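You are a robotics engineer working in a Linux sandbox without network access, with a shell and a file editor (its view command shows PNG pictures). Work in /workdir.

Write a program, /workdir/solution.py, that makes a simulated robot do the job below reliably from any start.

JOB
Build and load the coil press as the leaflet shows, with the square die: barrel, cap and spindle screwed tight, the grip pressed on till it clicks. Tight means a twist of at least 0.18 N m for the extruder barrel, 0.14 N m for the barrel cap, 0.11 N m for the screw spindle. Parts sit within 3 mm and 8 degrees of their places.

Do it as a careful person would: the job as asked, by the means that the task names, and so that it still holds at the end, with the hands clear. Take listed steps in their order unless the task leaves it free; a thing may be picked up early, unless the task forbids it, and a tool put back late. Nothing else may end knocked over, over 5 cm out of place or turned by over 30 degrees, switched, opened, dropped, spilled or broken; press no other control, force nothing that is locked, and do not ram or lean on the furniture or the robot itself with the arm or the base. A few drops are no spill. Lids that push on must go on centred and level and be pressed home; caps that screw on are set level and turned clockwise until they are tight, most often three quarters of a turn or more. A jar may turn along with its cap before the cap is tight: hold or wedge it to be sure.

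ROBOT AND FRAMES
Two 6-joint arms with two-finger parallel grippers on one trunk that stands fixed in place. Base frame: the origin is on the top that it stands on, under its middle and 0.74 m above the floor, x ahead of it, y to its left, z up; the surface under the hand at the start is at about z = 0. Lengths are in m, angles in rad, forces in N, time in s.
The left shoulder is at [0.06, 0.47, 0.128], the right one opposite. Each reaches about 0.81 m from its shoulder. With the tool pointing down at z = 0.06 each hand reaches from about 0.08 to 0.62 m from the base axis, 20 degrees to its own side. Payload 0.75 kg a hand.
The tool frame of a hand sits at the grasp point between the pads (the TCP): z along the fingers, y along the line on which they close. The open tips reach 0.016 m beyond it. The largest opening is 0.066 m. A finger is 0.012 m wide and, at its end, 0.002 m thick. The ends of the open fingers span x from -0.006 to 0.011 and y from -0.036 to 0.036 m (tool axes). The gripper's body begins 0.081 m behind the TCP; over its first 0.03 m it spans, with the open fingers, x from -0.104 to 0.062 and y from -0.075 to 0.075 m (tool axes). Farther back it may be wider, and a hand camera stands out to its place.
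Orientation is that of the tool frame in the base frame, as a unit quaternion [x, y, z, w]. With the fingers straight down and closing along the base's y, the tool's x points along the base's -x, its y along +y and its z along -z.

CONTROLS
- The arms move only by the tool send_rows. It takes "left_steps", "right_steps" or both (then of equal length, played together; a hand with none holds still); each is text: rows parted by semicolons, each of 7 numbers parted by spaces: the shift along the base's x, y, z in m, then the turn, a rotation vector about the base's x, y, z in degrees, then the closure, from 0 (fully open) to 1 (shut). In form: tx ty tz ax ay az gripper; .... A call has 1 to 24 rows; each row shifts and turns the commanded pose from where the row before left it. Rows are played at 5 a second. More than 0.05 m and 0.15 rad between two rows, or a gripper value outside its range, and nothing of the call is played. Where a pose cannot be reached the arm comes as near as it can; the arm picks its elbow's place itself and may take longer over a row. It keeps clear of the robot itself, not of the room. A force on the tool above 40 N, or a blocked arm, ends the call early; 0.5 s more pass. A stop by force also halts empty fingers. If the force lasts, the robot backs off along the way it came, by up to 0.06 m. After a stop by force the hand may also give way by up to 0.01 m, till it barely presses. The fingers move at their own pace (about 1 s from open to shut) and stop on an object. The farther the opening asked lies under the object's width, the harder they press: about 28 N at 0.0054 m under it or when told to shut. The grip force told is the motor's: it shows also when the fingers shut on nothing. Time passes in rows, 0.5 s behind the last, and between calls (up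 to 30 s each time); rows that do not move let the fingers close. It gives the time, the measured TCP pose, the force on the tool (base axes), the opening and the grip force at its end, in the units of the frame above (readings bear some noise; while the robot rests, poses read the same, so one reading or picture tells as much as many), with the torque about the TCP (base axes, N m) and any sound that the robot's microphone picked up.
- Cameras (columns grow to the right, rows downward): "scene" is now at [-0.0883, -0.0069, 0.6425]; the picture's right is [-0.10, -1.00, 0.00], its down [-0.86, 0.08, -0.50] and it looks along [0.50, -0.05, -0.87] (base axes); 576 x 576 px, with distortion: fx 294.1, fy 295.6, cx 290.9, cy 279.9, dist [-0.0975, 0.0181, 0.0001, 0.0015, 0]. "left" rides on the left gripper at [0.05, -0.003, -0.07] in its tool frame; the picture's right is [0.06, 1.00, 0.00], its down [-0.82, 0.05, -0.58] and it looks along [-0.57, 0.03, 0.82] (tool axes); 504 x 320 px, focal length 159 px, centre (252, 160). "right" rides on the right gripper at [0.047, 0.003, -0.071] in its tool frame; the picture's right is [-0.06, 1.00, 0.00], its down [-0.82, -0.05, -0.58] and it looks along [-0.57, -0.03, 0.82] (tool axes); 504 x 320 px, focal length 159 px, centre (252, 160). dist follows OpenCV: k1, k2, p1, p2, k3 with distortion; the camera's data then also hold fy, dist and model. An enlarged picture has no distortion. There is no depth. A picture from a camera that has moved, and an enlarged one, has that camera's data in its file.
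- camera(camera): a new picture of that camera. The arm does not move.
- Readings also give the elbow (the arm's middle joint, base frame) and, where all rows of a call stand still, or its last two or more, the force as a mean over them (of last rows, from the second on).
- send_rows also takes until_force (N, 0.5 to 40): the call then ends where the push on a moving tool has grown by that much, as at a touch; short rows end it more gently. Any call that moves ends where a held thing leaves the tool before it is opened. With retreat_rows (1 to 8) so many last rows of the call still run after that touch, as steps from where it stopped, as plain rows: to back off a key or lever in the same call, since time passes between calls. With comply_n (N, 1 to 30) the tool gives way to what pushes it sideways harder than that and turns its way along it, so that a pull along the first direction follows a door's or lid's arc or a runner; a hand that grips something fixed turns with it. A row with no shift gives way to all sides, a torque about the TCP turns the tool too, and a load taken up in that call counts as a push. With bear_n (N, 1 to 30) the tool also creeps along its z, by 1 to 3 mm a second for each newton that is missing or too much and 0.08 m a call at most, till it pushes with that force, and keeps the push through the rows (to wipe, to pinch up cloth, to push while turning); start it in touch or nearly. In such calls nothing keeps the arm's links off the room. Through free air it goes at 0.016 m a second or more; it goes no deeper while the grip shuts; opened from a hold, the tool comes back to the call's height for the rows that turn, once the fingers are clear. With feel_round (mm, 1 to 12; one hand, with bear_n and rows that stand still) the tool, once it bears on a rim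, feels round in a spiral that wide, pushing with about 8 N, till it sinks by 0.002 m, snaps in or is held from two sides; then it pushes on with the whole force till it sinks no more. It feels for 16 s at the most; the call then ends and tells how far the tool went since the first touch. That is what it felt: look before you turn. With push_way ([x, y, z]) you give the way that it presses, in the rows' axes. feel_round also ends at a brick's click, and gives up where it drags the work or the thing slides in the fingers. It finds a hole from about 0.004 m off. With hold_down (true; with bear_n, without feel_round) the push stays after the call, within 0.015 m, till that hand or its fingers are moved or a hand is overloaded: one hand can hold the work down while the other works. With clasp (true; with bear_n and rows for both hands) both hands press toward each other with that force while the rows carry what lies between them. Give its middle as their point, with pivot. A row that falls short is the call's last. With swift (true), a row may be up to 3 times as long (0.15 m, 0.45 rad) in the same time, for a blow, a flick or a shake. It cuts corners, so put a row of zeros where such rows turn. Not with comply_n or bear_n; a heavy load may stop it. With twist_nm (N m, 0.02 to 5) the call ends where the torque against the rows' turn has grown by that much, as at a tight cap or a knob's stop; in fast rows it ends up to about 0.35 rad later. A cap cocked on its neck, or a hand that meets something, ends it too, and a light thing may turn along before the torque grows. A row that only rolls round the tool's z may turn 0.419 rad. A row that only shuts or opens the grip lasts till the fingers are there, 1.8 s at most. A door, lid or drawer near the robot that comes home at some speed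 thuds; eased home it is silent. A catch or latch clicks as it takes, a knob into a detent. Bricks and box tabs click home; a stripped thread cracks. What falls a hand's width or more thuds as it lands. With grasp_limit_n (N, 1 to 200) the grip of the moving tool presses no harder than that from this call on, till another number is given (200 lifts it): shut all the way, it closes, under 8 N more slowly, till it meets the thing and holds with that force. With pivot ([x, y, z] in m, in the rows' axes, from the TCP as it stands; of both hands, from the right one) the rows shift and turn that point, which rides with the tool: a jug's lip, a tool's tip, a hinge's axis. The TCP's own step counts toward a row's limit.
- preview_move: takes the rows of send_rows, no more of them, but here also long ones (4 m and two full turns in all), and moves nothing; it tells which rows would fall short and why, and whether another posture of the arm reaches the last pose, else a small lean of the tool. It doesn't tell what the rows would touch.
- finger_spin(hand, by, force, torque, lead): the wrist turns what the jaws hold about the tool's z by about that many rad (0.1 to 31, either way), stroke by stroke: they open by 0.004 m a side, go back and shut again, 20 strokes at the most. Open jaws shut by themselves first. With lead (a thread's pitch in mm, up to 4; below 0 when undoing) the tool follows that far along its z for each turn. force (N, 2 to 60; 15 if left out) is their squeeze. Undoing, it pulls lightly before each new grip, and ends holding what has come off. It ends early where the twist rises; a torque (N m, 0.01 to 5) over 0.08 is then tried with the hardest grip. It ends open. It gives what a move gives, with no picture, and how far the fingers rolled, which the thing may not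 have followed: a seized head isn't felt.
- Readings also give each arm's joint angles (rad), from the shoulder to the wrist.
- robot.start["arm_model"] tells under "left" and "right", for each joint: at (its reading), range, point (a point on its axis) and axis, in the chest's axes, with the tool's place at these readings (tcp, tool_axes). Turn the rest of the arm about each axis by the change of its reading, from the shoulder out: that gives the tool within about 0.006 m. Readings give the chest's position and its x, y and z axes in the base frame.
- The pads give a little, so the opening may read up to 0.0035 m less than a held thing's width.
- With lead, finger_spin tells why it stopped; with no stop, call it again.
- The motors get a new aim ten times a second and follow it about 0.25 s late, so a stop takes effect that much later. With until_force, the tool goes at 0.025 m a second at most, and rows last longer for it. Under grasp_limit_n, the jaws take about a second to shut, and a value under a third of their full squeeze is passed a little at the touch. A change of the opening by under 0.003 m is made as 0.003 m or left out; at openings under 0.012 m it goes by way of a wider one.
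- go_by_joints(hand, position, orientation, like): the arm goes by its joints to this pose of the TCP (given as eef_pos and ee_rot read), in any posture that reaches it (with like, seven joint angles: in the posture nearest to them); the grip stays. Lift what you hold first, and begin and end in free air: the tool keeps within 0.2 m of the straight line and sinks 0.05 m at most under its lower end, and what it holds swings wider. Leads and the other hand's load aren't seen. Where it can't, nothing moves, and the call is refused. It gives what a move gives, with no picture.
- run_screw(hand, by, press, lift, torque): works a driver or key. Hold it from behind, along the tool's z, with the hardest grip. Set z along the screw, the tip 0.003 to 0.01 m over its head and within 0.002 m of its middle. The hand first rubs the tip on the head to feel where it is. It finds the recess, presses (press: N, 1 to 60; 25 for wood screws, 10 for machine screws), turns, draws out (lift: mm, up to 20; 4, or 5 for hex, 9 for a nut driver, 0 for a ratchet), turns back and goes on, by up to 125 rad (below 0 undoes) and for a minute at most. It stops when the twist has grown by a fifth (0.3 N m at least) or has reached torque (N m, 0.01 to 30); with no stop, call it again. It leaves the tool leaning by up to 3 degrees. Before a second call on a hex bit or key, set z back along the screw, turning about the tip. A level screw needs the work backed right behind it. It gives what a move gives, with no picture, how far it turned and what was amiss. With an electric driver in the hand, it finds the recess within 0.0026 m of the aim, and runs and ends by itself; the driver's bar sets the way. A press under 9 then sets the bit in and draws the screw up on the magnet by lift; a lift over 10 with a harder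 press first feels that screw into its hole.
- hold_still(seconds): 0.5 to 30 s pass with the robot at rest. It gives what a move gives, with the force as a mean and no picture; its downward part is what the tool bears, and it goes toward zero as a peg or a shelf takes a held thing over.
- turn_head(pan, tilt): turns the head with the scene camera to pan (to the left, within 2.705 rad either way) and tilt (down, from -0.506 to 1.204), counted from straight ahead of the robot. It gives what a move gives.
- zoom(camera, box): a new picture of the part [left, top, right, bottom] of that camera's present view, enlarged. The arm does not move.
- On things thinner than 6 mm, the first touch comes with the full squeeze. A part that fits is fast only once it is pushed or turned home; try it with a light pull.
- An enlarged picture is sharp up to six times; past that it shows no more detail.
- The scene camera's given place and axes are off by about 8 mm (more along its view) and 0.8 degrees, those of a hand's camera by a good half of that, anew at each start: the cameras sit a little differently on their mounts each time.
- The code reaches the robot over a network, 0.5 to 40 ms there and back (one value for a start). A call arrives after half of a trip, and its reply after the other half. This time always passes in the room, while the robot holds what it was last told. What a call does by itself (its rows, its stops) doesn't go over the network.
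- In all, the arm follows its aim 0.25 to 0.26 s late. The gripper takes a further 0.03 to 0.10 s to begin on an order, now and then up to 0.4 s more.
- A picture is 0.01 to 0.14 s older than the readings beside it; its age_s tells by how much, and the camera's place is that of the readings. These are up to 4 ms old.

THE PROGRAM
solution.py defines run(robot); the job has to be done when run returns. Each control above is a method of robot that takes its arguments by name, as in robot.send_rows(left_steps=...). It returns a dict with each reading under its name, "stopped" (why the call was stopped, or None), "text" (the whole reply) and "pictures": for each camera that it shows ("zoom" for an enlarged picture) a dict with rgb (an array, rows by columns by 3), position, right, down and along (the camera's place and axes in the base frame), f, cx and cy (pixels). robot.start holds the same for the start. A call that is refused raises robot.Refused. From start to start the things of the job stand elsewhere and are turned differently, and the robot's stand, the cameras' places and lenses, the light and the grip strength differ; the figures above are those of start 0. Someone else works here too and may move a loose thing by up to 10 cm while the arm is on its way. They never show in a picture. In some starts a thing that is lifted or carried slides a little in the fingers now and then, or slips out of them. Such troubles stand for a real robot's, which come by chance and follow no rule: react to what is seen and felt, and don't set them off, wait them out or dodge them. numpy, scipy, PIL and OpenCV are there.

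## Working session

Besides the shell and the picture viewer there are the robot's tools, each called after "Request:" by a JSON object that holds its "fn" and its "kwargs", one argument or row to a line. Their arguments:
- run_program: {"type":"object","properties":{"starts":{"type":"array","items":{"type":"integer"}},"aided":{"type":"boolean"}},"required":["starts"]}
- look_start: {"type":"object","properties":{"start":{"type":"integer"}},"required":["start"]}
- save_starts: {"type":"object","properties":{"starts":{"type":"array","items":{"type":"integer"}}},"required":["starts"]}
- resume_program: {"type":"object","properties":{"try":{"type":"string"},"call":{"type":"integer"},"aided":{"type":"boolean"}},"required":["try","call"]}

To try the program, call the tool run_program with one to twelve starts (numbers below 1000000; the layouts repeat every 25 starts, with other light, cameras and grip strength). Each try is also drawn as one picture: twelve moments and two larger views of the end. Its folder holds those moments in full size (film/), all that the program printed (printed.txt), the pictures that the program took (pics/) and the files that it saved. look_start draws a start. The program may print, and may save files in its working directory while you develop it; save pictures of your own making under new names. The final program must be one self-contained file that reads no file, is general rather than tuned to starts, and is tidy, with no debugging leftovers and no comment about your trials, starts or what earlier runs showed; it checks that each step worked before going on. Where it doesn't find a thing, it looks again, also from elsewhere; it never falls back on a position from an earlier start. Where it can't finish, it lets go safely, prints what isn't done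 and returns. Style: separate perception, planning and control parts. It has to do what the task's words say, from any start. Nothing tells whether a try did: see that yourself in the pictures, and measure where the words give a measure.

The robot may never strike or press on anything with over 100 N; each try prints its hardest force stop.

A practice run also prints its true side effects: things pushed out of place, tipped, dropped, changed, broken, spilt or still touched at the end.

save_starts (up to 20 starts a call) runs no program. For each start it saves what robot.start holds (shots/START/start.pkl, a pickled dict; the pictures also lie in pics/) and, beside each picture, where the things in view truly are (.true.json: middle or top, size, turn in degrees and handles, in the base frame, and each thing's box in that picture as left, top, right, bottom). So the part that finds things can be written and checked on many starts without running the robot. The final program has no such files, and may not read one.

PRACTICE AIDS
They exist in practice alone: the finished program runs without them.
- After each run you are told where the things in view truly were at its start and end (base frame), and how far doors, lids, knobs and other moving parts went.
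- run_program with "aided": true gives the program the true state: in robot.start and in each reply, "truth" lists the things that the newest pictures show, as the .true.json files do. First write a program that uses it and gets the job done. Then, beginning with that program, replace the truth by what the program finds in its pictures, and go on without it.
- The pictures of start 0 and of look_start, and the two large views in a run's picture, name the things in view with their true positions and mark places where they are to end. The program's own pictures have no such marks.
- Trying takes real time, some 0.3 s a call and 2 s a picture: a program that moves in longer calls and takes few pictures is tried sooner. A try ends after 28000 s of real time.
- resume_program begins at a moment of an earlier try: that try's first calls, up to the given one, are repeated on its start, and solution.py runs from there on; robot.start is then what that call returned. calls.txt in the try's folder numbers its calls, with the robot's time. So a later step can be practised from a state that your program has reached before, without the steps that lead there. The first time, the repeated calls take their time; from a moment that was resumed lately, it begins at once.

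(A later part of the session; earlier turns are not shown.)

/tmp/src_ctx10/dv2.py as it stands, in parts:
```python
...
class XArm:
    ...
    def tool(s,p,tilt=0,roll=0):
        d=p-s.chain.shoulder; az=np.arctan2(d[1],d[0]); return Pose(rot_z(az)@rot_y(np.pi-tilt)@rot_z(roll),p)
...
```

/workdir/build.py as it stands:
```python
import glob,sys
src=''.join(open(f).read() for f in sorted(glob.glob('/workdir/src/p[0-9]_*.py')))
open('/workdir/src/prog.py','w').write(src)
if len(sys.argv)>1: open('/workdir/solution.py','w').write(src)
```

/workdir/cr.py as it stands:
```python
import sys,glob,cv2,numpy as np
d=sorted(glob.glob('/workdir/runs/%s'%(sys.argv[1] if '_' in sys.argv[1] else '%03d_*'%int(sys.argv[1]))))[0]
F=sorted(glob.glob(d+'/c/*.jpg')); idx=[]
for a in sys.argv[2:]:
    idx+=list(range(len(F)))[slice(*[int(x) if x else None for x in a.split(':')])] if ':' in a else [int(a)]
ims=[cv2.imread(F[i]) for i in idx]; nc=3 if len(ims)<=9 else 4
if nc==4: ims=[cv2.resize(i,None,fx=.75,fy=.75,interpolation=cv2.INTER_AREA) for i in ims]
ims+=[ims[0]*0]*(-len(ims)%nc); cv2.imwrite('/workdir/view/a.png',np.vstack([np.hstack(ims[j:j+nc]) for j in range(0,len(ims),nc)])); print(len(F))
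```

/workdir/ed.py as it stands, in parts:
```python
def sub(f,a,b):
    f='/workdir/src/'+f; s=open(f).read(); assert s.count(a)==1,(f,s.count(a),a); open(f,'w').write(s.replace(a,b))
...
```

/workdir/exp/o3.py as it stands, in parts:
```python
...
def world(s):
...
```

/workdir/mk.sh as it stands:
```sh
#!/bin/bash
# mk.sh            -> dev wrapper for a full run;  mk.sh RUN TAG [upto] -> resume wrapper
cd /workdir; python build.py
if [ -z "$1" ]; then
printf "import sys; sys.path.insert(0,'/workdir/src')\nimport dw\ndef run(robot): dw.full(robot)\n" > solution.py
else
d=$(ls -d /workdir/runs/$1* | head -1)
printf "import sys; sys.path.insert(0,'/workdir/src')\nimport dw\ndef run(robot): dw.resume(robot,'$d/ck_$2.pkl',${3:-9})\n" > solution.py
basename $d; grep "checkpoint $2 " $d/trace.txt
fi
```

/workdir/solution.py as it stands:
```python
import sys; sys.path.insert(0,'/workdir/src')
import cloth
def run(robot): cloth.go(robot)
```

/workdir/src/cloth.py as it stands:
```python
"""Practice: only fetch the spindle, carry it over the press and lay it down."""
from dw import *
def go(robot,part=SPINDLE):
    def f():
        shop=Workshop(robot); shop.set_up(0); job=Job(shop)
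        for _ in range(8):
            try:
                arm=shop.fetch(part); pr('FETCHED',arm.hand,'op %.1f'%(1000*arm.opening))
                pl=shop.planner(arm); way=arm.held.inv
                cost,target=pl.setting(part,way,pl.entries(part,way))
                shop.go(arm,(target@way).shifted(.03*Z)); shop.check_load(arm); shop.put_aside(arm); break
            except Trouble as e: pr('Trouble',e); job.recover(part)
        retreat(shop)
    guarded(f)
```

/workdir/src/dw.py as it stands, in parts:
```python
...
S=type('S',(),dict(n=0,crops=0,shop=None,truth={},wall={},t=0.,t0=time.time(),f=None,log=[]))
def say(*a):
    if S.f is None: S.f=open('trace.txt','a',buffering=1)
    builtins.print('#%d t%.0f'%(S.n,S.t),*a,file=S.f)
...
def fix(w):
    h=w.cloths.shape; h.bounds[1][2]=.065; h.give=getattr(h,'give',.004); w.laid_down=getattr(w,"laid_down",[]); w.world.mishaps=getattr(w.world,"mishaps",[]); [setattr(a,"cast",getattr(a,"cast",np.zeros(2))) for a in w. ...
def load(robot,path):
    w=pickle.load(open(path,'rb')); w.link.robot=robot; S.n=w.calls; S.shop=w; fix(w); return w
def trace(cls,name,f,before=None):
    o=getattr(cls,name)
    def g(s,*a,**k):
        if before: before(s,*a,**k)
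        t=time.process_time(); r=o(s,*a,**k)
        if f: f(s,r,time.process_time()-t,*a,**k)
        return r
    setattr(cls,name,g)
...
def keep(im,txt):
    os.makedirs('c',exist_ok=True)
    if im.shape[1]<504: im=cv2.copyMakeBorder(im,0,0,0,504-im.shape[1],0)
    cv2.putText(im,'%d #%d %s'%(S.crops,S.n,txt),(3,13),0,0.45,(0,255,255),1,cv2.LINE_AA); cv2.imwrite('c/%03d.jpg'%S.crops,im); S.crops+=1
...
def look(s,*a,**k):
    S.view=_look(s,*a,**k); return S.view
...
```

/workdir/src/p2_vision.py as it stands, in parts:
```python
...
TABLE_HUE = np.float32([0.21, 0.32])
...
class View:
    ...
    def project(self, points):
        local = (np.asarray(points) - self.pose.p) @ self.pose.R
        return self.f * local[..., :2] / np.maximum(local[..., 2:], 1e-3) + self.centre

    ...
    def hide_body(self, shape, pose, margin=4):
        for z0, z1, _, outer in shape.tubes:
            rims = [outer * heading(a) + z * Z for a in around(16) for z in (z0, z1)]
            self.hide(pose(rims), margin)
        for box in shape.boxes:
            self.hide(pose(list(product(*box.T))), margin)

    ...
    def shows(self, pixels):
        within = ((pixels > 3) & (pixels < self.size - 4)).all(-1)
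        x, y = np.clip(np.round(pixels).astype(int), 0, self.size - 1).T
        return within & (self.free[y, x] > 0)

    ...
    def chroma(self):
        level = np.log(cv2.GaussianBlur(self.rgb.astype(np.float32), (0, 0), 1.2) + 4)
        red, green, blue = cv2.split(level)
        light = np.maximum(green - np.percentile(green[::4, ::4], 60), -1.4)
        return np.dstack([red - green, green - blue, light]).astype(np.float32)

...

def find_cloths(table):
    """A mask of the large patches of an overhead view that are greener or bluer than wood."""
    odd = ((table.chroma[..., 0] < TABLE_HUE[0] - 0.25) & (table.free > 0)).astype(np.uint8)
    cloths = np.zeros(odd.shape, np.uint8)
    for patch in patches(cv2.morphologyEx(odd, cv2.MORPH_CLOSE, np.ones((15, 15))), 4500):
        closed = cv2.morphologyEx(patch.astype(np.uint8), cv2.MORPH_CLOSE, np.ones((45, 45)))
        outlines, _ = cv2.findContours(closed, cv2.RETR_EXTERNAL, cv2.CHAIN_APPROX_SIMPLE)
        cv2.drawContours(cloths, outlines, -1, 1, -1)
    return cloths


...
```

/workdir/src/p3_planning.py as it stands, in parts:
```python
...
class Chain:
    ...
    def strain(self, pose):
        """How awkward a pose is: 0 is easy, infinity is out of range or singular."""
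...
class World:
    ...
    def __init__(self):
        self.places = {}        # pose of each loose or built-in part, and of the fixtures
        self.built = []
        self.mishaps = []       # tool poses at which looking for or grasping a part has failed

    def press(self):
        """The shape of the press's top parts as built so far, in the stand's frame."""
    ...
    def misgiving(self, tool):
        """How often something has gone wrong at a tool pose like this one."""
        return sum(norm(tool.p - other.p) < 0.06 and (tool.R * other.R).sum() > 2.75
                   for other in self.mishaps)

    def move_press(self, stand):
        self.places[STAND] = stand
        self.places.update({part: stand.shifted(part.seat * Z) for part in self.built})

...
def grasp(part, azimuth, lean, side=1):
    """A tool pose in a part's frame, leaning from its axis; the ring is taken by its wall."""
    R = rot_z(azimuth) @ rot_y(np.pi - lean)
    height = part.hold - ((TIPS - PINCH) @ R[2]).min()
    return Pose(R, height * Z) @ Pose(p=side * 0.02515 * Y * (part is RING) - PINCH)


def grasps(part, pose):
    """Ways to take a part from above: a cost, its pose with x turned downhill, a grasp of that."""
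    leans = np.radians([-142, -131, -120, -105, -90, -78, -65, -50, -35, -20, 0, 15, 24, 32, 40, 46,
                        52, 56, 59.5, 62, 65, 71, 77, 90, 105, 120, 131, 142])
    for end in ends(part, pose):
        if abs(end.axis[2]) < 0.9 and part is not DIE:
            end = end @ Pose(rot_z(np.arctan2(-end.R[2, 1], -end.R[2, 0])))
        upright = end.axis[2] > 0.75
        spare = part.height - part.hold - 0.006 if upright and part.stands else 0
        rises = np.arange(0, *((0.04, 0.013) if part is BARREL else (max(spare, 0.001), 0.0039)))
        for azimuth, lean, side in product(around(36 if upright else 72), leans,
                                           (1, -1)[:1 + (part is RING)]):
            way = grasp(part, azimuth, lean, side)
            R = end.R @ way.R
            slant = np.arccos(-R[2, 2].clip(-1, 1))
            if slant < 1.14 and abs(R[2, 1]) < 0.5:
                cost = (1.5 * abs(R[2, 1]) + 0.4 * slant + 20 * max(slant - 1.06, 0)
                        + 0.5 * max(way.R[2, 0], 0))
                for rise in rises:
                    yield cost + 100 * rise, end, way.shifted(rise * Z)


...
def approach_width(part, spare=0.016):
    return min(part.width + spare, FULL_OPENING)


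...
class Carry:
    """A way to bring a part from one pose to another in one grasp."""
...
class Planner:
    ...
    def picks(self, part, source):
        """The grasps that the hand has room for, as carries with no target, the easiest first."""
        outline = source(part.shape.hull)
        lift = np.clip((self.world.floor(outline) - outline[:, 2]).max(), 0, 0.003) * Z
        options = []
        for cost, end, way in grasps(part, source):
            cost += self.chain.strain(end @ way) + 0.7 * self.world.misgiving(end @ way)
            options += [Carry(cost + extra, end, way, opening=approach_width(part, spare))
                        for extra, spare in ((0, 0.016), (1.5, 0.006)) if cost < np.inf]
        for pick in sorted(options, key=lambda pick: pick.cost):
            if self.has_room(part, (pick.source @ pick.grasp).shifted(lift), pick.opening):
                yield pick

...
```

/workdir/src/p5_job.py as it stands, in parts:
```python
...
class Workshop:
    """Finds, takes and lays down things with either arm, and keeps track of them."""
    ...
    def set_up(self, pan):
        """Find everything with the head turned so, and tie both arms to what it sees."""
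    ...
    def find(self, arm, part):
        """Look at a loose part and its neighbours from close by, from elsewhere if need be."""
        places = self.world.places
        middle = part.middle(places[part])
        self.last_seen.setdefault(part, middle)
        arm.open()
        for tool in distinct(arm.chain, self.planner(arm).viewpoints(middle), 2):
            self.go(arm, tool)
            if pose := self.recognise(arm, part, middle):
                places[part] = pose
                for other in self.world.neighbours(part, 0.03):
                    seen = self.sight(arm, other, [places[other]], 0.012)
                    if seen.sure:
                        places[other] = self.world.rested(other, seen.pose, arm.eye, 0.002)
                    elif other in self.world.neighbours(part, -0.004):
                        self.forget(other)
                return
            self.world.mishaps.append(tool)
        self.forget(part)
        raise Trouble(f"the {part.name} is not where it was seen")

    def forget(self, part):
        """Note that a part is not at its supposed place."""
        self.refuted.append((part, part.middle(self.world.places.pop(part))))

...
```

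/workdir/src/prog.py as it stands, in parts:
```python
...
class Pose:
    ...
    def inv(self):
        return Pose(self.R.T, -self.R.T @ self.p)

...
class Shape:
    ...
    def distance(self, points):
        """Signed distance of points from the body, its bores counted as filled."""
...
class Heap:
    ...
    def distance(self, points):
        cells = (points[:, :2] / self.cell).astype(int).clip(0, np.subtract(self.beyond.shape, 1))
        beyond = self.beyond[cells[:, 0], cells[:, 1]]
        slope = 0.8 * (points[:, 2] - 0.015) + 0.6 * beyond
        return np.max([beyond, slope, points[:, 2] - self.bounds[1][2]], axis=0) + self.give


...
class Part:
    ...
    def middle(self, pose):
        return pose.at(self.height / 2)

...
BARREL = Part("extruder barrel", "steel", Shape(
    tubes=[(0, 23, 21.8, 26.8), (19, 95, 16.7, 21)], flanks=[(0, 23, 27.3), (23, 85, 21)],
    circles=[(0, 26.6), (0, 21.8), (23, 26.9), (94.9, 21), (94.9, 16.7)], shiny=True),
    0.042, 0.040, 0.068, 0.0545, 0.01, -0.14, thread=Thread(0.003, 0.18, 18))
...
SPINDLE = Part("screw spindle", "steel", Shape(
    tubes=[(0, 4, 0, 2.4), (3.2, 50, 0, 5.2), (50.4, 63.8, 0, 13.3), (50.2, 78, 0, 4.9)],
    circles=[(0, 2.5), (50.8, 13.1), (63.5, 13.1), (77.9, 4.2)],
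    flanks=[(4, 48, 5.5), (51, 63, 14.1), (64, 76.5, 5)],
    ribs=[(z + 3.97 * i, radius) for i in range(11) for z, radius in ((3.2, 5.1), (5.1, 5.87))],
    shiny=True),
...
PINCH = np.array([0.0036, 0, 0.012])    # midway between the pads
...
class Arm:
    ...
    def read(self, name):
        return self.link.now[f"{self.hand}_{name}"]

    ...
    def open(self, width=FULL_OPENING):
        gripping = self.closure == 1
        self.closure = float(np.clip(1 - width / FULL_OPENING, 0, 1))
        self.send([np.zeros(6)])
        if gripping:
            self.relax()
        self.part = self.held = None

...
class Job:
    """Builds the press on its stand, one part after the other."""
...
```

View /workdir/view/a.png

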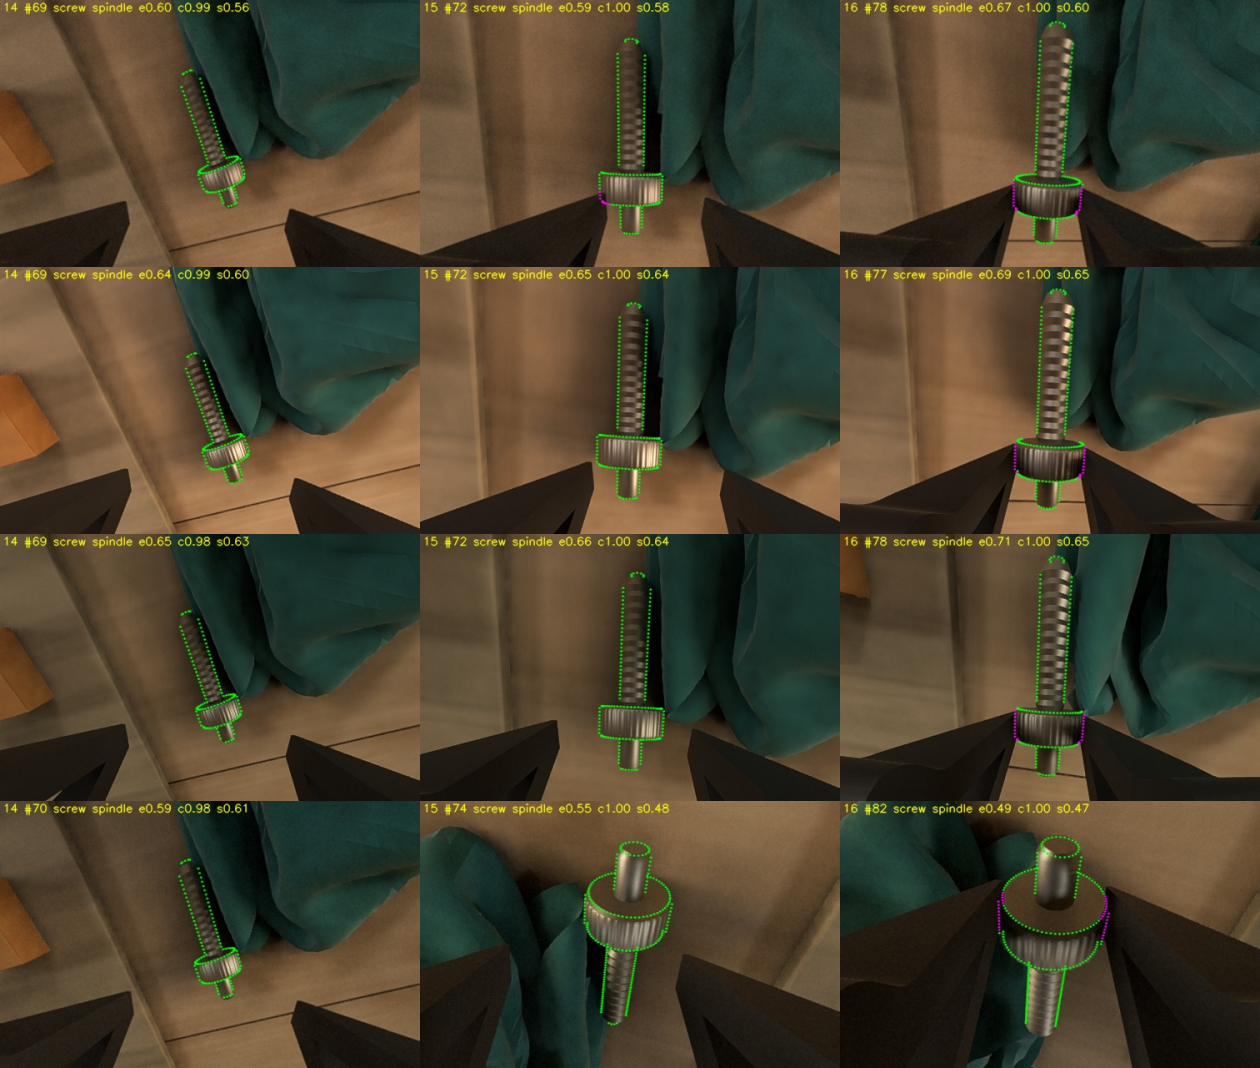

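```bash
cd /workdir; cat > /tmp/e.py <<'E'
from ed import *
sub('p2_vision.py','''def find_cloths(table):
    """A mask of the large patches of an overhead view that are greener or bluer than wood."""
    odd = ((table.chroma[..., 0] < TABLE_HUE[0] - 0.25) & (table.free > 0)).astype(np.uint8)
''','''def dyed(view):
    """A mask of all that is greener or bluer than wood."""
    return ((view.chroma[..., 0] < TABLE_HUE[0] - 0.25) & (view.free > 0)).astype(np.uint8)


def find_folds(view, points):
    """Those of some points at which a close view shows cloth."""
    mask = cv2.morphologyEx(dyed(view), cv2.MORPH_OPEN, np.ones((5, 5)))
    points = points[view.shows(view.project(points))]
    x, y = np.round(view.project(points)).astype(int).T
    return points[mask[y, x] > 0]


def find_cloths(table):
    """A mask of the large dyed patches of an overhead view."""
    odd = dyed(table)
''')
sub('p3_planning.py','''        self.mishaps = []       # tool poses at which looking for or grasping a part has failed
''','''        self.mishaps = []       # tool poses at which looking for or grasping a part has failed
        self.folds = np.empty((0, 3))       # points of cloth next to the part last looked at
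''')
sub('p3_planning.py','''    def move_press(self, stand):''','''    def snag(self, tool, opening):
        """How far cloth reaches into the strip that the fingers sweep as they shut, or near it."""
        x, y, _ = np.abs(tool.inv(self.folds) - PINCH).T
        return np.minimum(0.012 - x, opening / 2 + 0.004 - y).max(initial=0)

    def move_press(self, stand):''')
sub('p3_planning.py','''def grasps(part, pose):
    """Ways to take a part from above: a cost, its pose with x turned downhill, a grasp of that."""
''','''def grasps(part, pose, by_cloth):
    """Ways to take a part from above: a cost, its pose with x turned downhill, a grasp of that.

    Next to a cloth, the spindle may be held by just the outer end of its knob.
    """
''')
sub('p3_planning.py','''        rises = np.arange(0, *((0.04, 0.013) if part is BARREL else (max(spare, 0.001), 0.0039)))
''','''        rises = {BARREL: (0, 0.013, 0.026, 0.039), SPINDLE: (0, 0.005)[:1 + by_cloth]}.get(
            part, np.arange(0, max(spare, 0.001), 0.0039))
''')
sub('p3_planning.py','''        options = []
        for cost, end, way in grasps(part, source):
            cost += self.chain.strain(end @ way) + 0.7 * self.world.misgiving(end @ way)
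            options += [Carry(cost + extra, end, way, opening=approach_width(part, spare))
                        for extra, spare in ((0, 0.016), (1.5, 0.006)) if cost < np.inf]
''','''        by_cloth = part.shape.distance(source.inv(self.world.folds)).min(initial=1) < 0.02
        widths, options = [(0, approach_width(part)), (1.5, approach_width(part, 0.006))], []
        for cost, end, way in grasps(part, source, by_cloth):
            cost += self.chain.strain(end @ way) + 0.7 * self.world.misgiving(end @ way)
            for extra, opening in widths if cost < np.inf else ():
                snag = self.world.snag(end @ way, opening) if by_cloth else 0
                options.append(Carry(cost + extra + 400 * snag, end, way, opening=opening))
''')
sub('p5_job.py','''                        self.forget(other)
                return
''','''                        self.forget(other)
                return self.trace_cloth(arm, part)
''')
sub('p5_job.py','''    def forget(self, part):''','''    def trace_cloth(self, arm, part):
        """Note closely where a cloth comes near a part, so that the fingers do not pinch it."""
        pose, steps = self.world.places[part], np.arange(-0.07, 0.07, 0.0015)
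        outline, self.world.folds = pose(part.shape.hull), np.empty((0, 3))
        if self.cloths.shape.distance(self.world.places[self.cloths].inv(outline)).min() < 0.04:
            view = arm.look(outline, 0.025)
            view.hide_body(part.shape, pose)
            level = part.middle(pose) + np.array(list(product(steps, steps, [0])))
            self.world.folds = find_folds(view, level)

    def forget(self, part):''')
E
PYTHONPATH=. python /tmp/e.py; python - <<'E'
import re
s=open('/workdir/src/dw.py').read()
s=s.replace("w.world.mishaps=getattr(w.world,\"mishaps\",[]);","w.world.mishaps=getattr(w.world,\"mishaps\",[]); w.world.folds=getattr(w.world,'folds',np.empty((0,3)));")
s+='''
def on_folds(s,r,t,arm,part):
    F=s.world.folds
    if len(F):
        v=S.view; im=v.rgb[:,:,::-1].copy()
        for x,y in np.round(v.project(F)).astype(int): cv2.circle(im,(int(x),int(y)),1,(0,0,255),-1)
        k=320/im.shape[0]; say(' c%d folds'%S.crops,len(F),'near %.1f'%(1000*part.shape.distance(s.world.places[part].inv(F)).min())); keep(cv2.resize(im,None,fx=k,fy=k),'folds')
trace(Workshop,'trace_cloth',on_folds)
trace(Workshop,'pick',None,lambda s,arm,part,c: say('snag %.1f'%(1000*s.world.snag(c.source@c.grasp,c.opening)),'pinch z %.1f'%(1000*c.grasp(PINCH)[2]),'op',c.opening) if len(s.world.folds) else 0)
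'''
open('/workdir/src/dw.py','w').write(s)
s=open('/workdir/src/cloth.py').read()
s=s.replace("def go(robot,part=SPINDLE):","def go(robot,ck=None,part=SPINDLE):").replace("shop=Workshop(robot); shop.set_up(0); job=Job(shop)","shop=load(robot,ck) if ck else Workshop(robot)\n        if not ck: shop.set_up(0)\n        job=Job(shop)")
open('/workdir/src/cloth.py','w').write(s)
E
python build.py; grep -n "def find_cloths" -A10 src/p2_vision.py; printf "import sys; sys.path.insert(0,'/workdir/src')\nimport cloth\ndef run(robot): cloth.go(robot,'/workdir/runs/069_start347/ck_setup.pkl')\n" > solution.py
```

```text
508:def find_cloths(table):
509-    """A mask of the large dyed patches of an overhead view."""
510-    odd = dyed(table)
511-    cloths = np.zeros(odd.shape, np.uint8)
512-    for patch in patches(cv2.morphologyEx(odd, cv2.MORPH_CLOSE, np.ones((15, 15))), 4500):
513-        closed = cv2.morphologyEx(patch.astype(np.uint8), cv2.MORPH_CLOSE, np.ones((45, 45)))
514-        outlines, _ = cv2.findContours(closed, cv2.RETR_EXTERNAL, cv2.CHAIN_APPROX_SIMPLE)
515-        cv2.drawContours(cloths, outlines, -1, 1, -1)
516-    return cloths
517-
518-
```

Request:
{"fn": "resume_program", "kwargs": {
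  "try": "069_start347",
  "call": 63,
  "aided": true
}}

```text
start 347: the program ran to its end; ended at 410 s after 48 calls; force stops 0; side effects: none; picture: runs/070_start347/film.png
truly, at the start (base frame, m): extruder stand middle [0.53, -0.075, 0.046], turned 90.0 degrees; sealing ring middle [0.49, -0.345, 0.023], turned 90.0 degrees; square die middle [0.58, -0.295, 0.023], turned 90.0 degrees; terracotta clay plug middle [0.429, -0.044, 0.024], turned 34.0 degrees; white clay plug middle [0.357, 0.149, 0.016], turned 91.0 degrees; extruder piston middle [0.602, 0.169, 0.022], turned -12.0 degrees; extruder barrel middle [0.393, -0.267, 0.033], turned 81.0 degrees; barrel cap middle [0.43, 0.054, 0.023], turned -115.0 degrees; screw spindle middle [0.474, 0.324, 0.012], turned -71.0 degrees; black hand grip middle [0.669, 0.201, 0.01], turned -178.0 degrees; coil press leaflet middle [0.225, -0.063, 0.133], turned 91.0 degrees; coil press ware board middle [0.51, -0.075, 0.02], turned 90.0 degrees; strap die middle [0.58, -0.225, 0.023], turned 90.0 degrees; teal t-shirt middle [0.382, 0.415, 0.035], its own corners (two of the hem, then the upper outer ends) [[0.462, 0.409, 0.002], [0.383, 0.389, 0.001], [0.364, 0.513, 0.001], [0.442, 0.342, 0.003]], the middle of its top edge [0.289, 0.467, 0.002], 18% lying open; round die middle [0.58, -0.365, 0.023], turned 90.0 degrees; blue towel middle [0.323, -0.541, 0.019], its own corners [[0.266, -0.623, 0.001], [0.216, -0.476, 0.002], [0.312, -0.466, 0.029], [0.437, -0.581, 0.001]], 25% lying open
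truly, at the end (base frame, m): extruder stand middle [0.53, -0.075, 0.046], turned 90.0 degrees; sealing ring middle [0.49, -0.345, 0.023], turned 90.0 degrees; square die middle [0.58, -0.295, 0.023], turned 90.0 degrees; terracotta clay plug middle [0.429, -0.044, 0.024], turned 34.0 degrees; white clay plug middle [0.357, 0.149, 0.016], turned 91.0 degrees; extruder piston middle [0.602, 0.169, 0.022], turned -12.0 degrees; extruder barrel middle [0.393, -0.261, 0.032], turned 89.0 degrees; barrel cap middle [0.43, 0.054, 0.023], turned -115.0 degrees; screw spindle middle [0.516, 0.187, 0.024], turned 134.0 degrees; black hand grip middle [0.669, 0.201, 0.01], turned -178.0 degrees; blue towel middle [0.323, -0.541, 0.019], its own corners [[0.266, -0.623, 0.001], [0.216, -0.476, 0.002], [0.312, -0.466, 0.029], [0.437, -0.581, 0.001]], 25% lying open; teal t-shirt middle [0.382, 0.415, 0.035], its own corners (two of the hem, then the upper outer ends) [[0.462, 0.409, 0.002], [0.383, 0.389, 0.001], [0.364, 0.513, 0.001], [0.442, 0.342, 0.003]], the middle of its top edge [0.289, 0.467, 0.002], 18% lying open; folded teal t-shirt middle [0.545, 0.668, 0.031], turned 91.0 degrees; folded teal t-shirt middle [0.537, 0.663, 0.01], turned 89.0 degrees; round die middle [0.58, -0.365, 0.023], turned 90.0 degrees
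#99 FETCHED left op 27.2
```

```bash
cd /workdir; grep -v "place \|delivery\|foot" runs/070_start347/trace.txt | cut -c1-150 | head -30; python cr.py 70 0:9
```

```text
#69 t219  c0 l crew spindle [433.0 318.2 7.7](0.99 0.04 0.11) e0.66 c0.99 s0.63 d [9.3 -3.6 -1.3] 5.8s mid-stand [-51.3 396.3 0.1] TRUE mid-stand [-56
#70 t219  c1 folds 1658 near 2.2
#70 t219   ferry left 45.5 s cost 5.1
#70 t219 snag 0.8 pinch z 65.1 op 0.044
#70 t219 PICK l screw spindle cost 5.1 lean -90 tool [ 0.11  0.   -0.99] -> [549.7 223.8 25.3](-1.00 0.00 0.00)
#74 t264  c2 l crew spindle [434.6 318.1 6.9](0.99 0.05 0.15) e0.61 c1.00 s0.57 d [1.4 0.3 0.7] 3.0s mid-stand [-49.8 396.6 0.8] TRUE mid-stand [-56.0
#77 t271 shut 200 op 26.8 F 32
#79 t272  c3 l crew spindle [435.1 318.1 46.3](0.99 0.04 0.14) e0.58 c1.00 s0.55 d [-0.1 0.3 -0.5] 2.7s mid-stand [-49.3 396.0 39.8] TRUE mid-stand [-
#79 t272 held [-61.8 -0.7 11.0](1.00 0.01 0.01) op 0.0268
#79 t272 picked held [-61.8 -0.7 11.0](1.00 0.01 0.01) op 0.0268
#79 t272 LAY l screw spindle [549.7 223.8 25.3](-1.00 0.00 0.00)
#82 t285  c4 l crew spindle [548.8 222.1 67.4](-1.00 0.02 -0.01) e0.63 c1.00 s0.56 d [0.6 -0.2 -0.8] 2.8s mid-stand [-13.2 299.4 55.0] TRUE mid-stand 
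#82 t285 held [-62.4 -1.1 11.6](1.00 0.02 0.01) op 0.0268
#89 t298  c5 l crew spindle [553.7 223.8 12.7](-0.99 -0.01 0.12) e0.62 c0.99 s0.52 d [4.3 -1.3 -8.0] 6.0s mid-stand [-8.0 299.7 5.3] TRUE mid-stand [-
#90 t298  c6 l wooden block [430.6 201.4 8.2](0.03 0.08 1.00) e0.82 c0.72 s0.40 d [3.9 -1.6 -2.9] 0.3s
#90 t298   ferry left 37.5 s cost inf
#90 t298 PICK l screw spindle cost 3.3 lean 71 tool [ 0.21  0.   -0.98] -> [522.9 -76.5 172.0](0.00 0.00 1.00)
#94 t343  c7 l crew spindle [552.0 223.9 16.5](-0.99 -0.03 0.13) e0.60 c1.00 s0.53 d [1.1 -0.8 -1.3] 2.3s mid-stand [-9.6 299.3 9.5] TRUE mid-stand [-
#97 t349 shut 200 op 27.2 F 32
#99 t350  c8 l crew spindle [551.1 223.0 55.9](-0.98 -0.03 0.18) e0.72 c1.00 s0.66 d [0.3 0.3 2.0] 2.0s mid-stand [-10.2 298.2 50.7] TRUE mid-stand [-
#99 t350 held [58.5 -0.1 30.8](-0.93 0.01 -0.37) op 0.0272
#99 t350 picked held [58.5 -0.1 30.8](-0.93 0.01 -0.37) op 0.0272
#99 t350 >> FETCHED left op 27.2
#102 t361  c9 l crew spindle [522.3 -76.3 202.9](0.00 0.00 1.00) e0.71 c1.00 s0.60 d [-0.4 0.5 0.0] 2.7s mid-stand [-0.6 0.3 229.9] TRUE mid-stand [1.
#102 t361 held [58.6 -0.1 30.5](-0.93 0.01 -0.37) op 0.0272
#102 t361   ferry left 20.3 s cost 4.5
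#102 t361 LAY l screw spindle [544.7 203.3 25.3](-0.87 -0.50 0.00)
#105 t392  c10 l crew spindle [544.6 204.5 62.9](-0.87 -0.50 0.01) e0.75 c1.00 s0.69 d [-0.0 0.1 0.1] 2.7s mid-stand [-12.1 261.5 51.4] TRUE mid-stand
#105 t392 held [58.6 -0.0 30.6](-0.93 0.00 -0.38) op 0.0272
#111 t410 end wall 277 cpu 142 {'send_rows': array([ 37.  ,  68.53, 360.  ]), 'zoom': array([11.  ,  7.76,  0.  ])}
11
```

View /workdir/view/a.png

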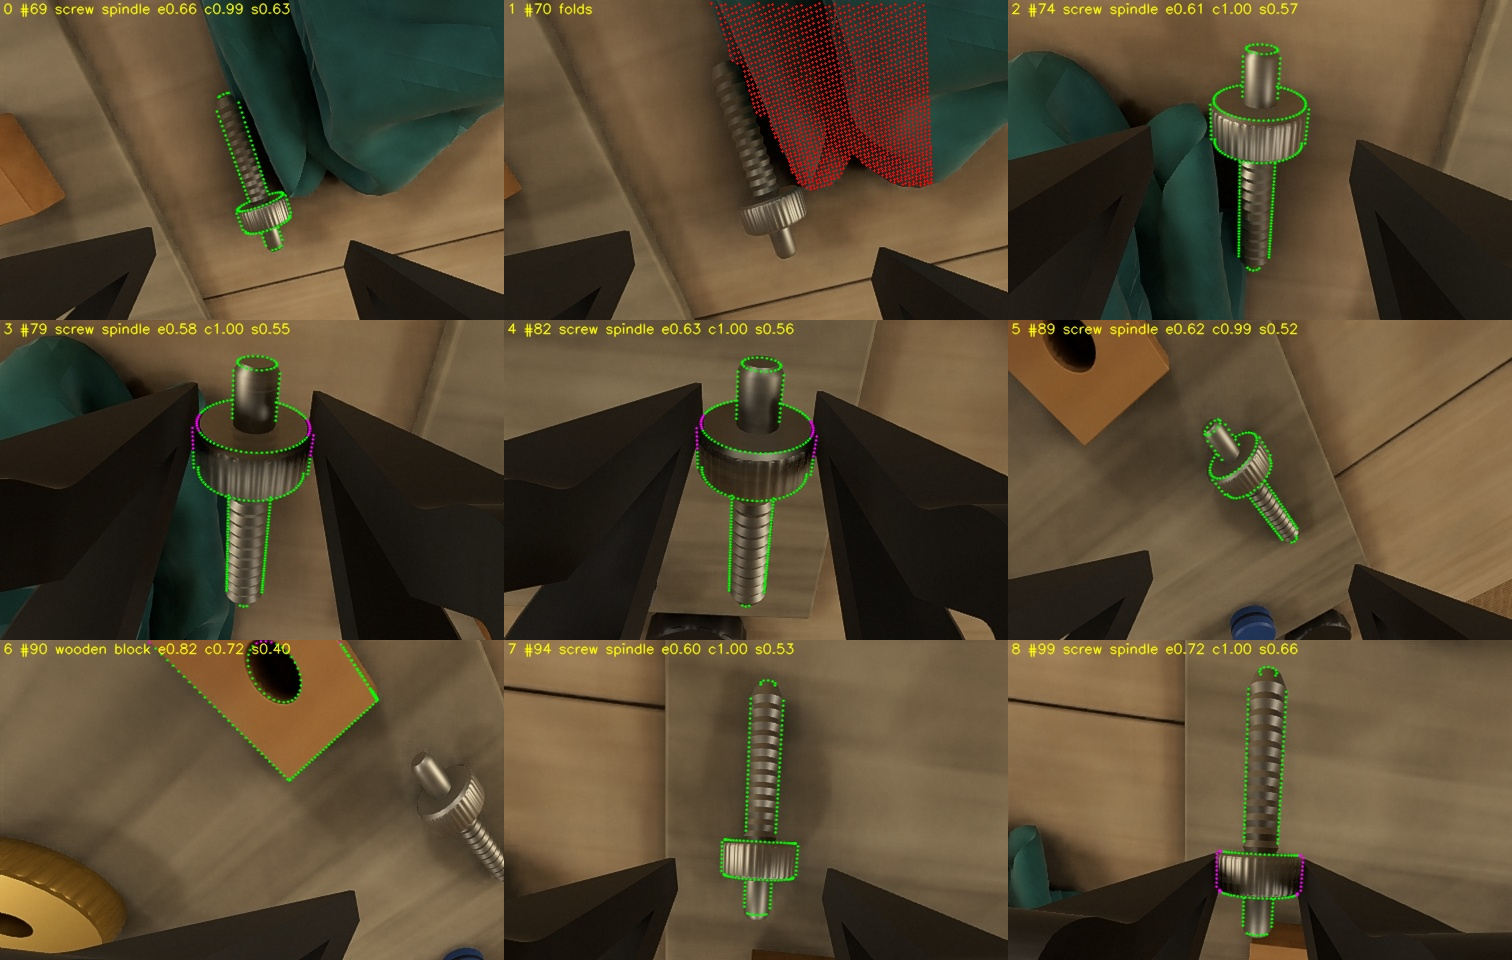

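```bash
cd /workdir; ./mk.sh; cat solution.py
```

```text
import sys; sys.path.insert(0,'/workdir/src')
import dw
def run(robot): dw.full(robot)
```

Request:
{"fn": "run_program", "kwargs": {
  "starts": [1047,1072,1097,1023,1024,1025,1026,1027,1028,1029,1030,1032],
  "aided": true
}}

```text
start 1047: the program ran to its end; ended at 1757 s after 787 calls; force stops 2, the hardest at 40 N; side effects: none; picture: runs/071_start1047/film.png
truly, at the start (base frame, m): extruder stand middle [0.53, -0.075, 0.046], turned 90.0 degrees; sealing ring middle [0.49, -0.345, 0.023], turned 90.0 degrees; square die middle [0.58, -0.295, 0.023], turned 90.0 degrees; terracotta clay plug middle [0.429, -0.044, 0.024], turned 34.0 degrees; white clay plug middle [0.357, 0.149, 0.016], turned 91.0 degrees; extruder piston middle [0.602, 0.169, 0.022], turned -12.0 degrees; extruder barrel middle [0.393, -0.267, 0.033], turned 81.0 degrees; barrel cap middle [0.43, 0.054, 0.023], turned -115.0 degrees; screw spindle middle [0.474, 0.324, 0.012], turned -71.0 degrees; black hand grip middle [0.669, 0.201, 0.01], turned -178.0 degrees; coil press leaflet middle [0.225, -0.063, 0.133], turned 91.0 degrees; coil press ware board middle [0.51, -0.075, 0.02], turned 90.0 degrees; teal t-shirt middle [0.382, 0.415, 0.035], its own corners (two of the hem, then the upper outer ends) [[0.462, 0.409, 0.002], [0.383, 0.389, 0.001], [0.364, 0.513, 0.001], [0.442, 0.341, 0.003]], the middle of its top edge [0.289, 0.467, 0.002], 18% lying open; strap die middle [0.58, -0.225, 0.023], turned 90.0 degrees; round die middle [0.58, -0.365, 0.023], turned 90.0 degrees; blue towel middle [0.322, -0.541, 0.019], its own corners [[0.266, -0.623, 0.001], [0.216, -0.476, 0.002], [0.312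, -0.466, 0.029], [0.437, -0.581, 0.001]], 25% lying open
truly, at the end (base frame, m): extruder stand middle [0.527, -0.075, 0.046], turned 91.0 degrees; sealing ring middle [0.528, -0.075, 0.064], turned -14.0 degrees; terracotta clay plug middle [0.527, -0.075, 0.098], turned -10.0 degrees; white clay plug middle [0.528, -0.075, 0.122], turned 9.0 degrees; extruder piston middle [0.527, -0.075, 0.144], turned -103.0 degrees; extruder barrel middle [0.527, -0.075, 0.114], turned 30.0 degrees; barrel cap middle [0.527, -0.075, 0.161], turned 60.0 degrees; screw spindle middle [0.527, -0.075, 0.193], turned -8.0 degrees; black hand grip middle [0.527, -0.075, 0.227], turned 78.0 degrees; blue towel middle [0.322, -0.541, 0.019], its own corners [[0.266, -0.623, 0.001], [0.216, -0.476, 0.002], [0.312, -0.466, 0.029], [0.437, -0.581, 0.001]], 25% lying open; teal t-shirt middle [0.382, 0.415, 0.035], its own corners (two of the hem, then the upper outer ends) [[0.462, 0.409, 0.002], [0.383, 0.389, 0.001], [0.364, 0.513, 0.001], [0.442, 0.341, 0.003]], the middle of its top edge [0.289, 0.467, 0.002], 18% lying open; folded teal t-shirt middle [0.546, 0.668, 0.031], turned 91.0 degrees; folded teal t-shirt middle [0.537, 0.663, 0.01], turned 89.0 degrees; round die middle [0.58, -0.366, 0.023], turned 90.0 degrees
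#78 Trouble: stopped in row 18 (right hand): the held thing left the tool; the commanded pose is now the measured one.
#79 Trouble: the sealing ring slipped out of the fingers.
#128 The sealing ring is in place.
#157 The square die is in place.
#264 The extruder barrel is down and turns no more under a twist of 0.23 N m.
#266 The extruder barrel is in place.
#305 The terracotta clay plug is in place.
#334 The white clay plug stayed on the rim.
#357 The white clay plug is in place.
#413 The extruder piston is in place.
#553 The barrel cap is down and turns no more under a twist of 0.18 N m.
#555 The barrel cap is in place.
#717 The screw spindle is down and turns no more under a twist of 0.14 N m.
#719 The screw spindle is in place.
#785 The black hand grip is in place.
#785 The coil press is built and loaded.

start 1072: the program ran to its end; ended at 1716 s after 767 calls; force stops 0; side effects: none; picture: runs/071_start1072/film.png
truly, at the start (base frame, m): extruder stand middle [0.53, -0.075, 0.046], turned 90.0 degrees; sealing ring middle [0.49, -0.345, 0.023], turned 90.0 degrees; square die middle [0.58, -0.295, 0.023], turned 90.0 degrees; terracotta clay plug middle [0.429, -0.044, 0.024], turned 34.0 degrees; white clay plug middle [0.357, 0.149, 0.016], turned 91.0 degrees; extruder piston middle [0.602, 0.169, 0.022], turned -12.0 degrees; extruder barrel middle [0.393, -0.267, 0.033], turned 81.0 degrees; barrel cap middle [0.43, 0.054, 0.023], turned -115.0 degrees; screw spindle middle [0.474, 0.324, 0.012], turned -71.0 degrees; black hand grip middle [0.669, 0.201, 0.01], turned -178.0 degrees; coil press leaflet middle [0.225, -0.063, 0.133], turned 91.0 degrees; coil press ware board middle [0.51, -0.075, 0.02], turned 90.0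 degrees; strap die middle [0.58, -0.225, 0.023], turned 90.0 degrees; round die middle [0.58, -0.365, 0.023], turned 90.0 degrees; teal t-shirt middle [0.382, 0.415, 0.035], its own corners (two of the hem, then the upper outer ends) [[0.462, 0.409, 0.002], [0.383, 0.389, 0.001], [0.364, 0.513, 0.001], [0.442, 0.341, 0.003]], the middle of its top edge [0.289, 0.467, 0.002], 18% lying open; blue towel middle [0.322, -0.541, 0.019], its own corners [[0.266, -0.623, 0.001], [0.216, -0.476, 0.002], [0.312, -0.466, 0.029], [0.437, -0.581, 0.001]], 25% lying open
truly, at the end (base frame, m): extruder stand middle [0.526, -0.072, 0.046], turned 87.0 degrees; sealing ring middle [0.527, -0.072, 0.064], turned 84.0 degrees; white clay plug middle [0.527, -0.071, 0.122], turned -84.0 degrees; extruder piston middle [0.527, -0.072, 0.144], turned -107.0 degrees; extruder barrel middle [0.526, -0.072, 0.114], turned 27.0 degrees; barrel cap middle [0.526, -0.072, 0.161], turned 54.0 degrees; screw spindle middle [0.526, -0.072, 0.193], turned -23.0 degrees; black hand grip middle [0.526, -0.072, 0.227], turned 78.0 degrees; blue towel middle [0.322, -0.541, 0.019], its own corners [[0.266, -0.623, 0.001], [0.216, -0.476, 0.002], [0.312, -0.466, 0.029], [0.437, -0.581, 0.001]], 25% lying open; teal t-shirt middle [0.382, 0.415, 0.035], its own corners (two of the hem, then the upper outer ends) [[0.462, 0.409, 0.002], [0.383, 0.389, 0.001], [0.364, 0.513, 0.001], [0.442, 0.341, 0.003]], the middle of its top edge [0.289, 0.467, 0.002], 18% lying open; folded teal t-shirt middle [0.546, 0.668, 0.031], turned 91.0 degrees; folded teal t-shirt middle [0.537, 0.663, 0.01], turned 89.0 degrees; round die middle [0.58, -0.365, 0.023], turned 90.0 degrees
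#101 The sealing ring is in place.
#138 The square die is in place.
#241 The extruder barrel is down and turns no more under a twist of 0.23 N m.
#243 The extruder barrel is in place.
#270 The terracotta clay plug is in place.
#320 The white clay plug is in place.
#378 The extruder piston is in place.
#522 The barrel cap is down and turns no more under a twist of 0.18 N m.
#524 The barrel cap is in place.
#697 The screw spindle is down and turns no more under a twist of 0.14 N m.
#699 The screw spindle is in place.
#765 The black hand grip is in place.
#765 The coil press is built and loaded.

start 1097: the program ran to its end; ended at 1693 s after 759 calls; force stops 0; side effects: none; picture: runs/071_start1097/film.png
truly, at the start (base frame, m): extruder stand middle [0.53, -0.075, 0.046], turned 90.0 degrees; sealing ring middle [0.49, -0.345, 0.023], turned 90.0 degrees; square die middle [0.58, -0.295, 0.023], turned 90.0 degrees; terracotta clay plug middle [0.429, -0.044, 0.024], turned 34.0 degrees; white clay plug middle [0.357, 0.149, 0.016], turned 91.0 degrees; extruder piston middle [0.602, 0.169, 0.022], turned -12.0 degrees; extruder barrel middle [0.393, -0.267, 0.033], turned 81.0 degrees; barrel cap middle [0.43, 0.054, 0.023], turned -115.0 degrees; screw spindle middle [0.474, 0.324, 0.012], turned -71.0 degrees; black hand grip middle [0.669, 0.201, 0.01], turned -178.0 degrees; coil press leaflet middle [0.225, -0.063, 0.133], turned 91.0 degrees; strap die middle [0.58, -0.225, 0.023], turned 90.0 degrees; coil press ware board middle [0.51, -0.075, 0.02], turned 90.0 degrees; round die middle [0.58, -0.365, 0.023], turned 90.0 degrees; blue towel middle [0.322, -0.541, 0.019], its own corners [[0.266, -0.623, 0.001], [0.216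, -0.476, 0.002], [0.312, -0.466, 0.029], [0.437, -0.581, 0.001]], 25% lying open; teal t-shirt middle [0.382, 0.415, 0.035], its own corners (two of the hem, then the upper outer ends) [[0.462, 0.409, 0.002], [0.383, 0.389, 0.001], [0.364, 0.513, 0.001], [0.442, 0.341, 0.003]], the middle of its top edge [0.289, 0.467, 0.002], 18% lying open
truly, at the end (base frame, m): extruder stand middle [0.529, -0.076, 0.046], turned 90.0 degrees; terracotta clay plug middle [0.529, -0.075, 0.098], turned -14.0 degrees; white clay plug middle [0.529, -0.076, 0.122], turned 4.0 degrees; extruder piston middle [0.529, -0.076, 0.144], turned -105.0 degrees; extruder barrel middle [0.529, -0.076, 0.114], turned 31.0 degrees; barrel cap middle [0.529, -0.076, 0.162], turned 47.0 degrees; screw spindle middle [0.529, -0.076, 0.193], turned 0.0 degrees; black hand grip middle [0.529, -0.076, 0.227], turned 79.0 degrees; blue towel middle [0.322, -0.541, 0.019], its own corners [[0.266, -0.623, 0.001], [0.216, -0.476, 0.002], [0.312, -0.466, 0.029], [0.437, -0.581, 0.001]], 25% lying open; teal t-shirt middle [0.382, 0.415, 0.035], its own corners (two of the hem, then the upper outer ends) [[0.462, 0.409, 0.002], [0.383, 0.389, 0.001], [0.364, 0.513, 0.001], [0.442, 0.341, 0.003]], the middle of its top edge [0.289, 0.467, 0.002], 18% lying open; folded teal t-shirt middle [0.546, 0.668, 0.031], turned 91.0 degrees; folded teal t-shirt middle [0.537, 0.663, 0.01], turned 89.0 degrees; round die middle [0.58, -0.365, 0.023], turned 90.0 degrees
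#103 The sealing ring is in place.
#132 The square die is in place.
#234 The extruder barrel is down and turns no more under a twist of 0.23 N m.
#236 The extruder barrel is in place.
#264 The terracotta clay plug is in place.
#306 The white clay plug is in place.
#360 The extruder piston is in place.
#508 The barrel cap is down and turns no more under a twist of 0.18 N m.
#510 The barrel cap is in place.
#681 The screw spindle is down and turns no more under a twist of 0.14 N m.
#683 The screw spindle is in place.
#757 The black hand grip is in place.
#757 The coil press is built and loaded.

start 1023: the program ran to its end; ended at 2096 s after 795 calls; force stops 0; side effects: none; picture: runs/071_start1023/film.png
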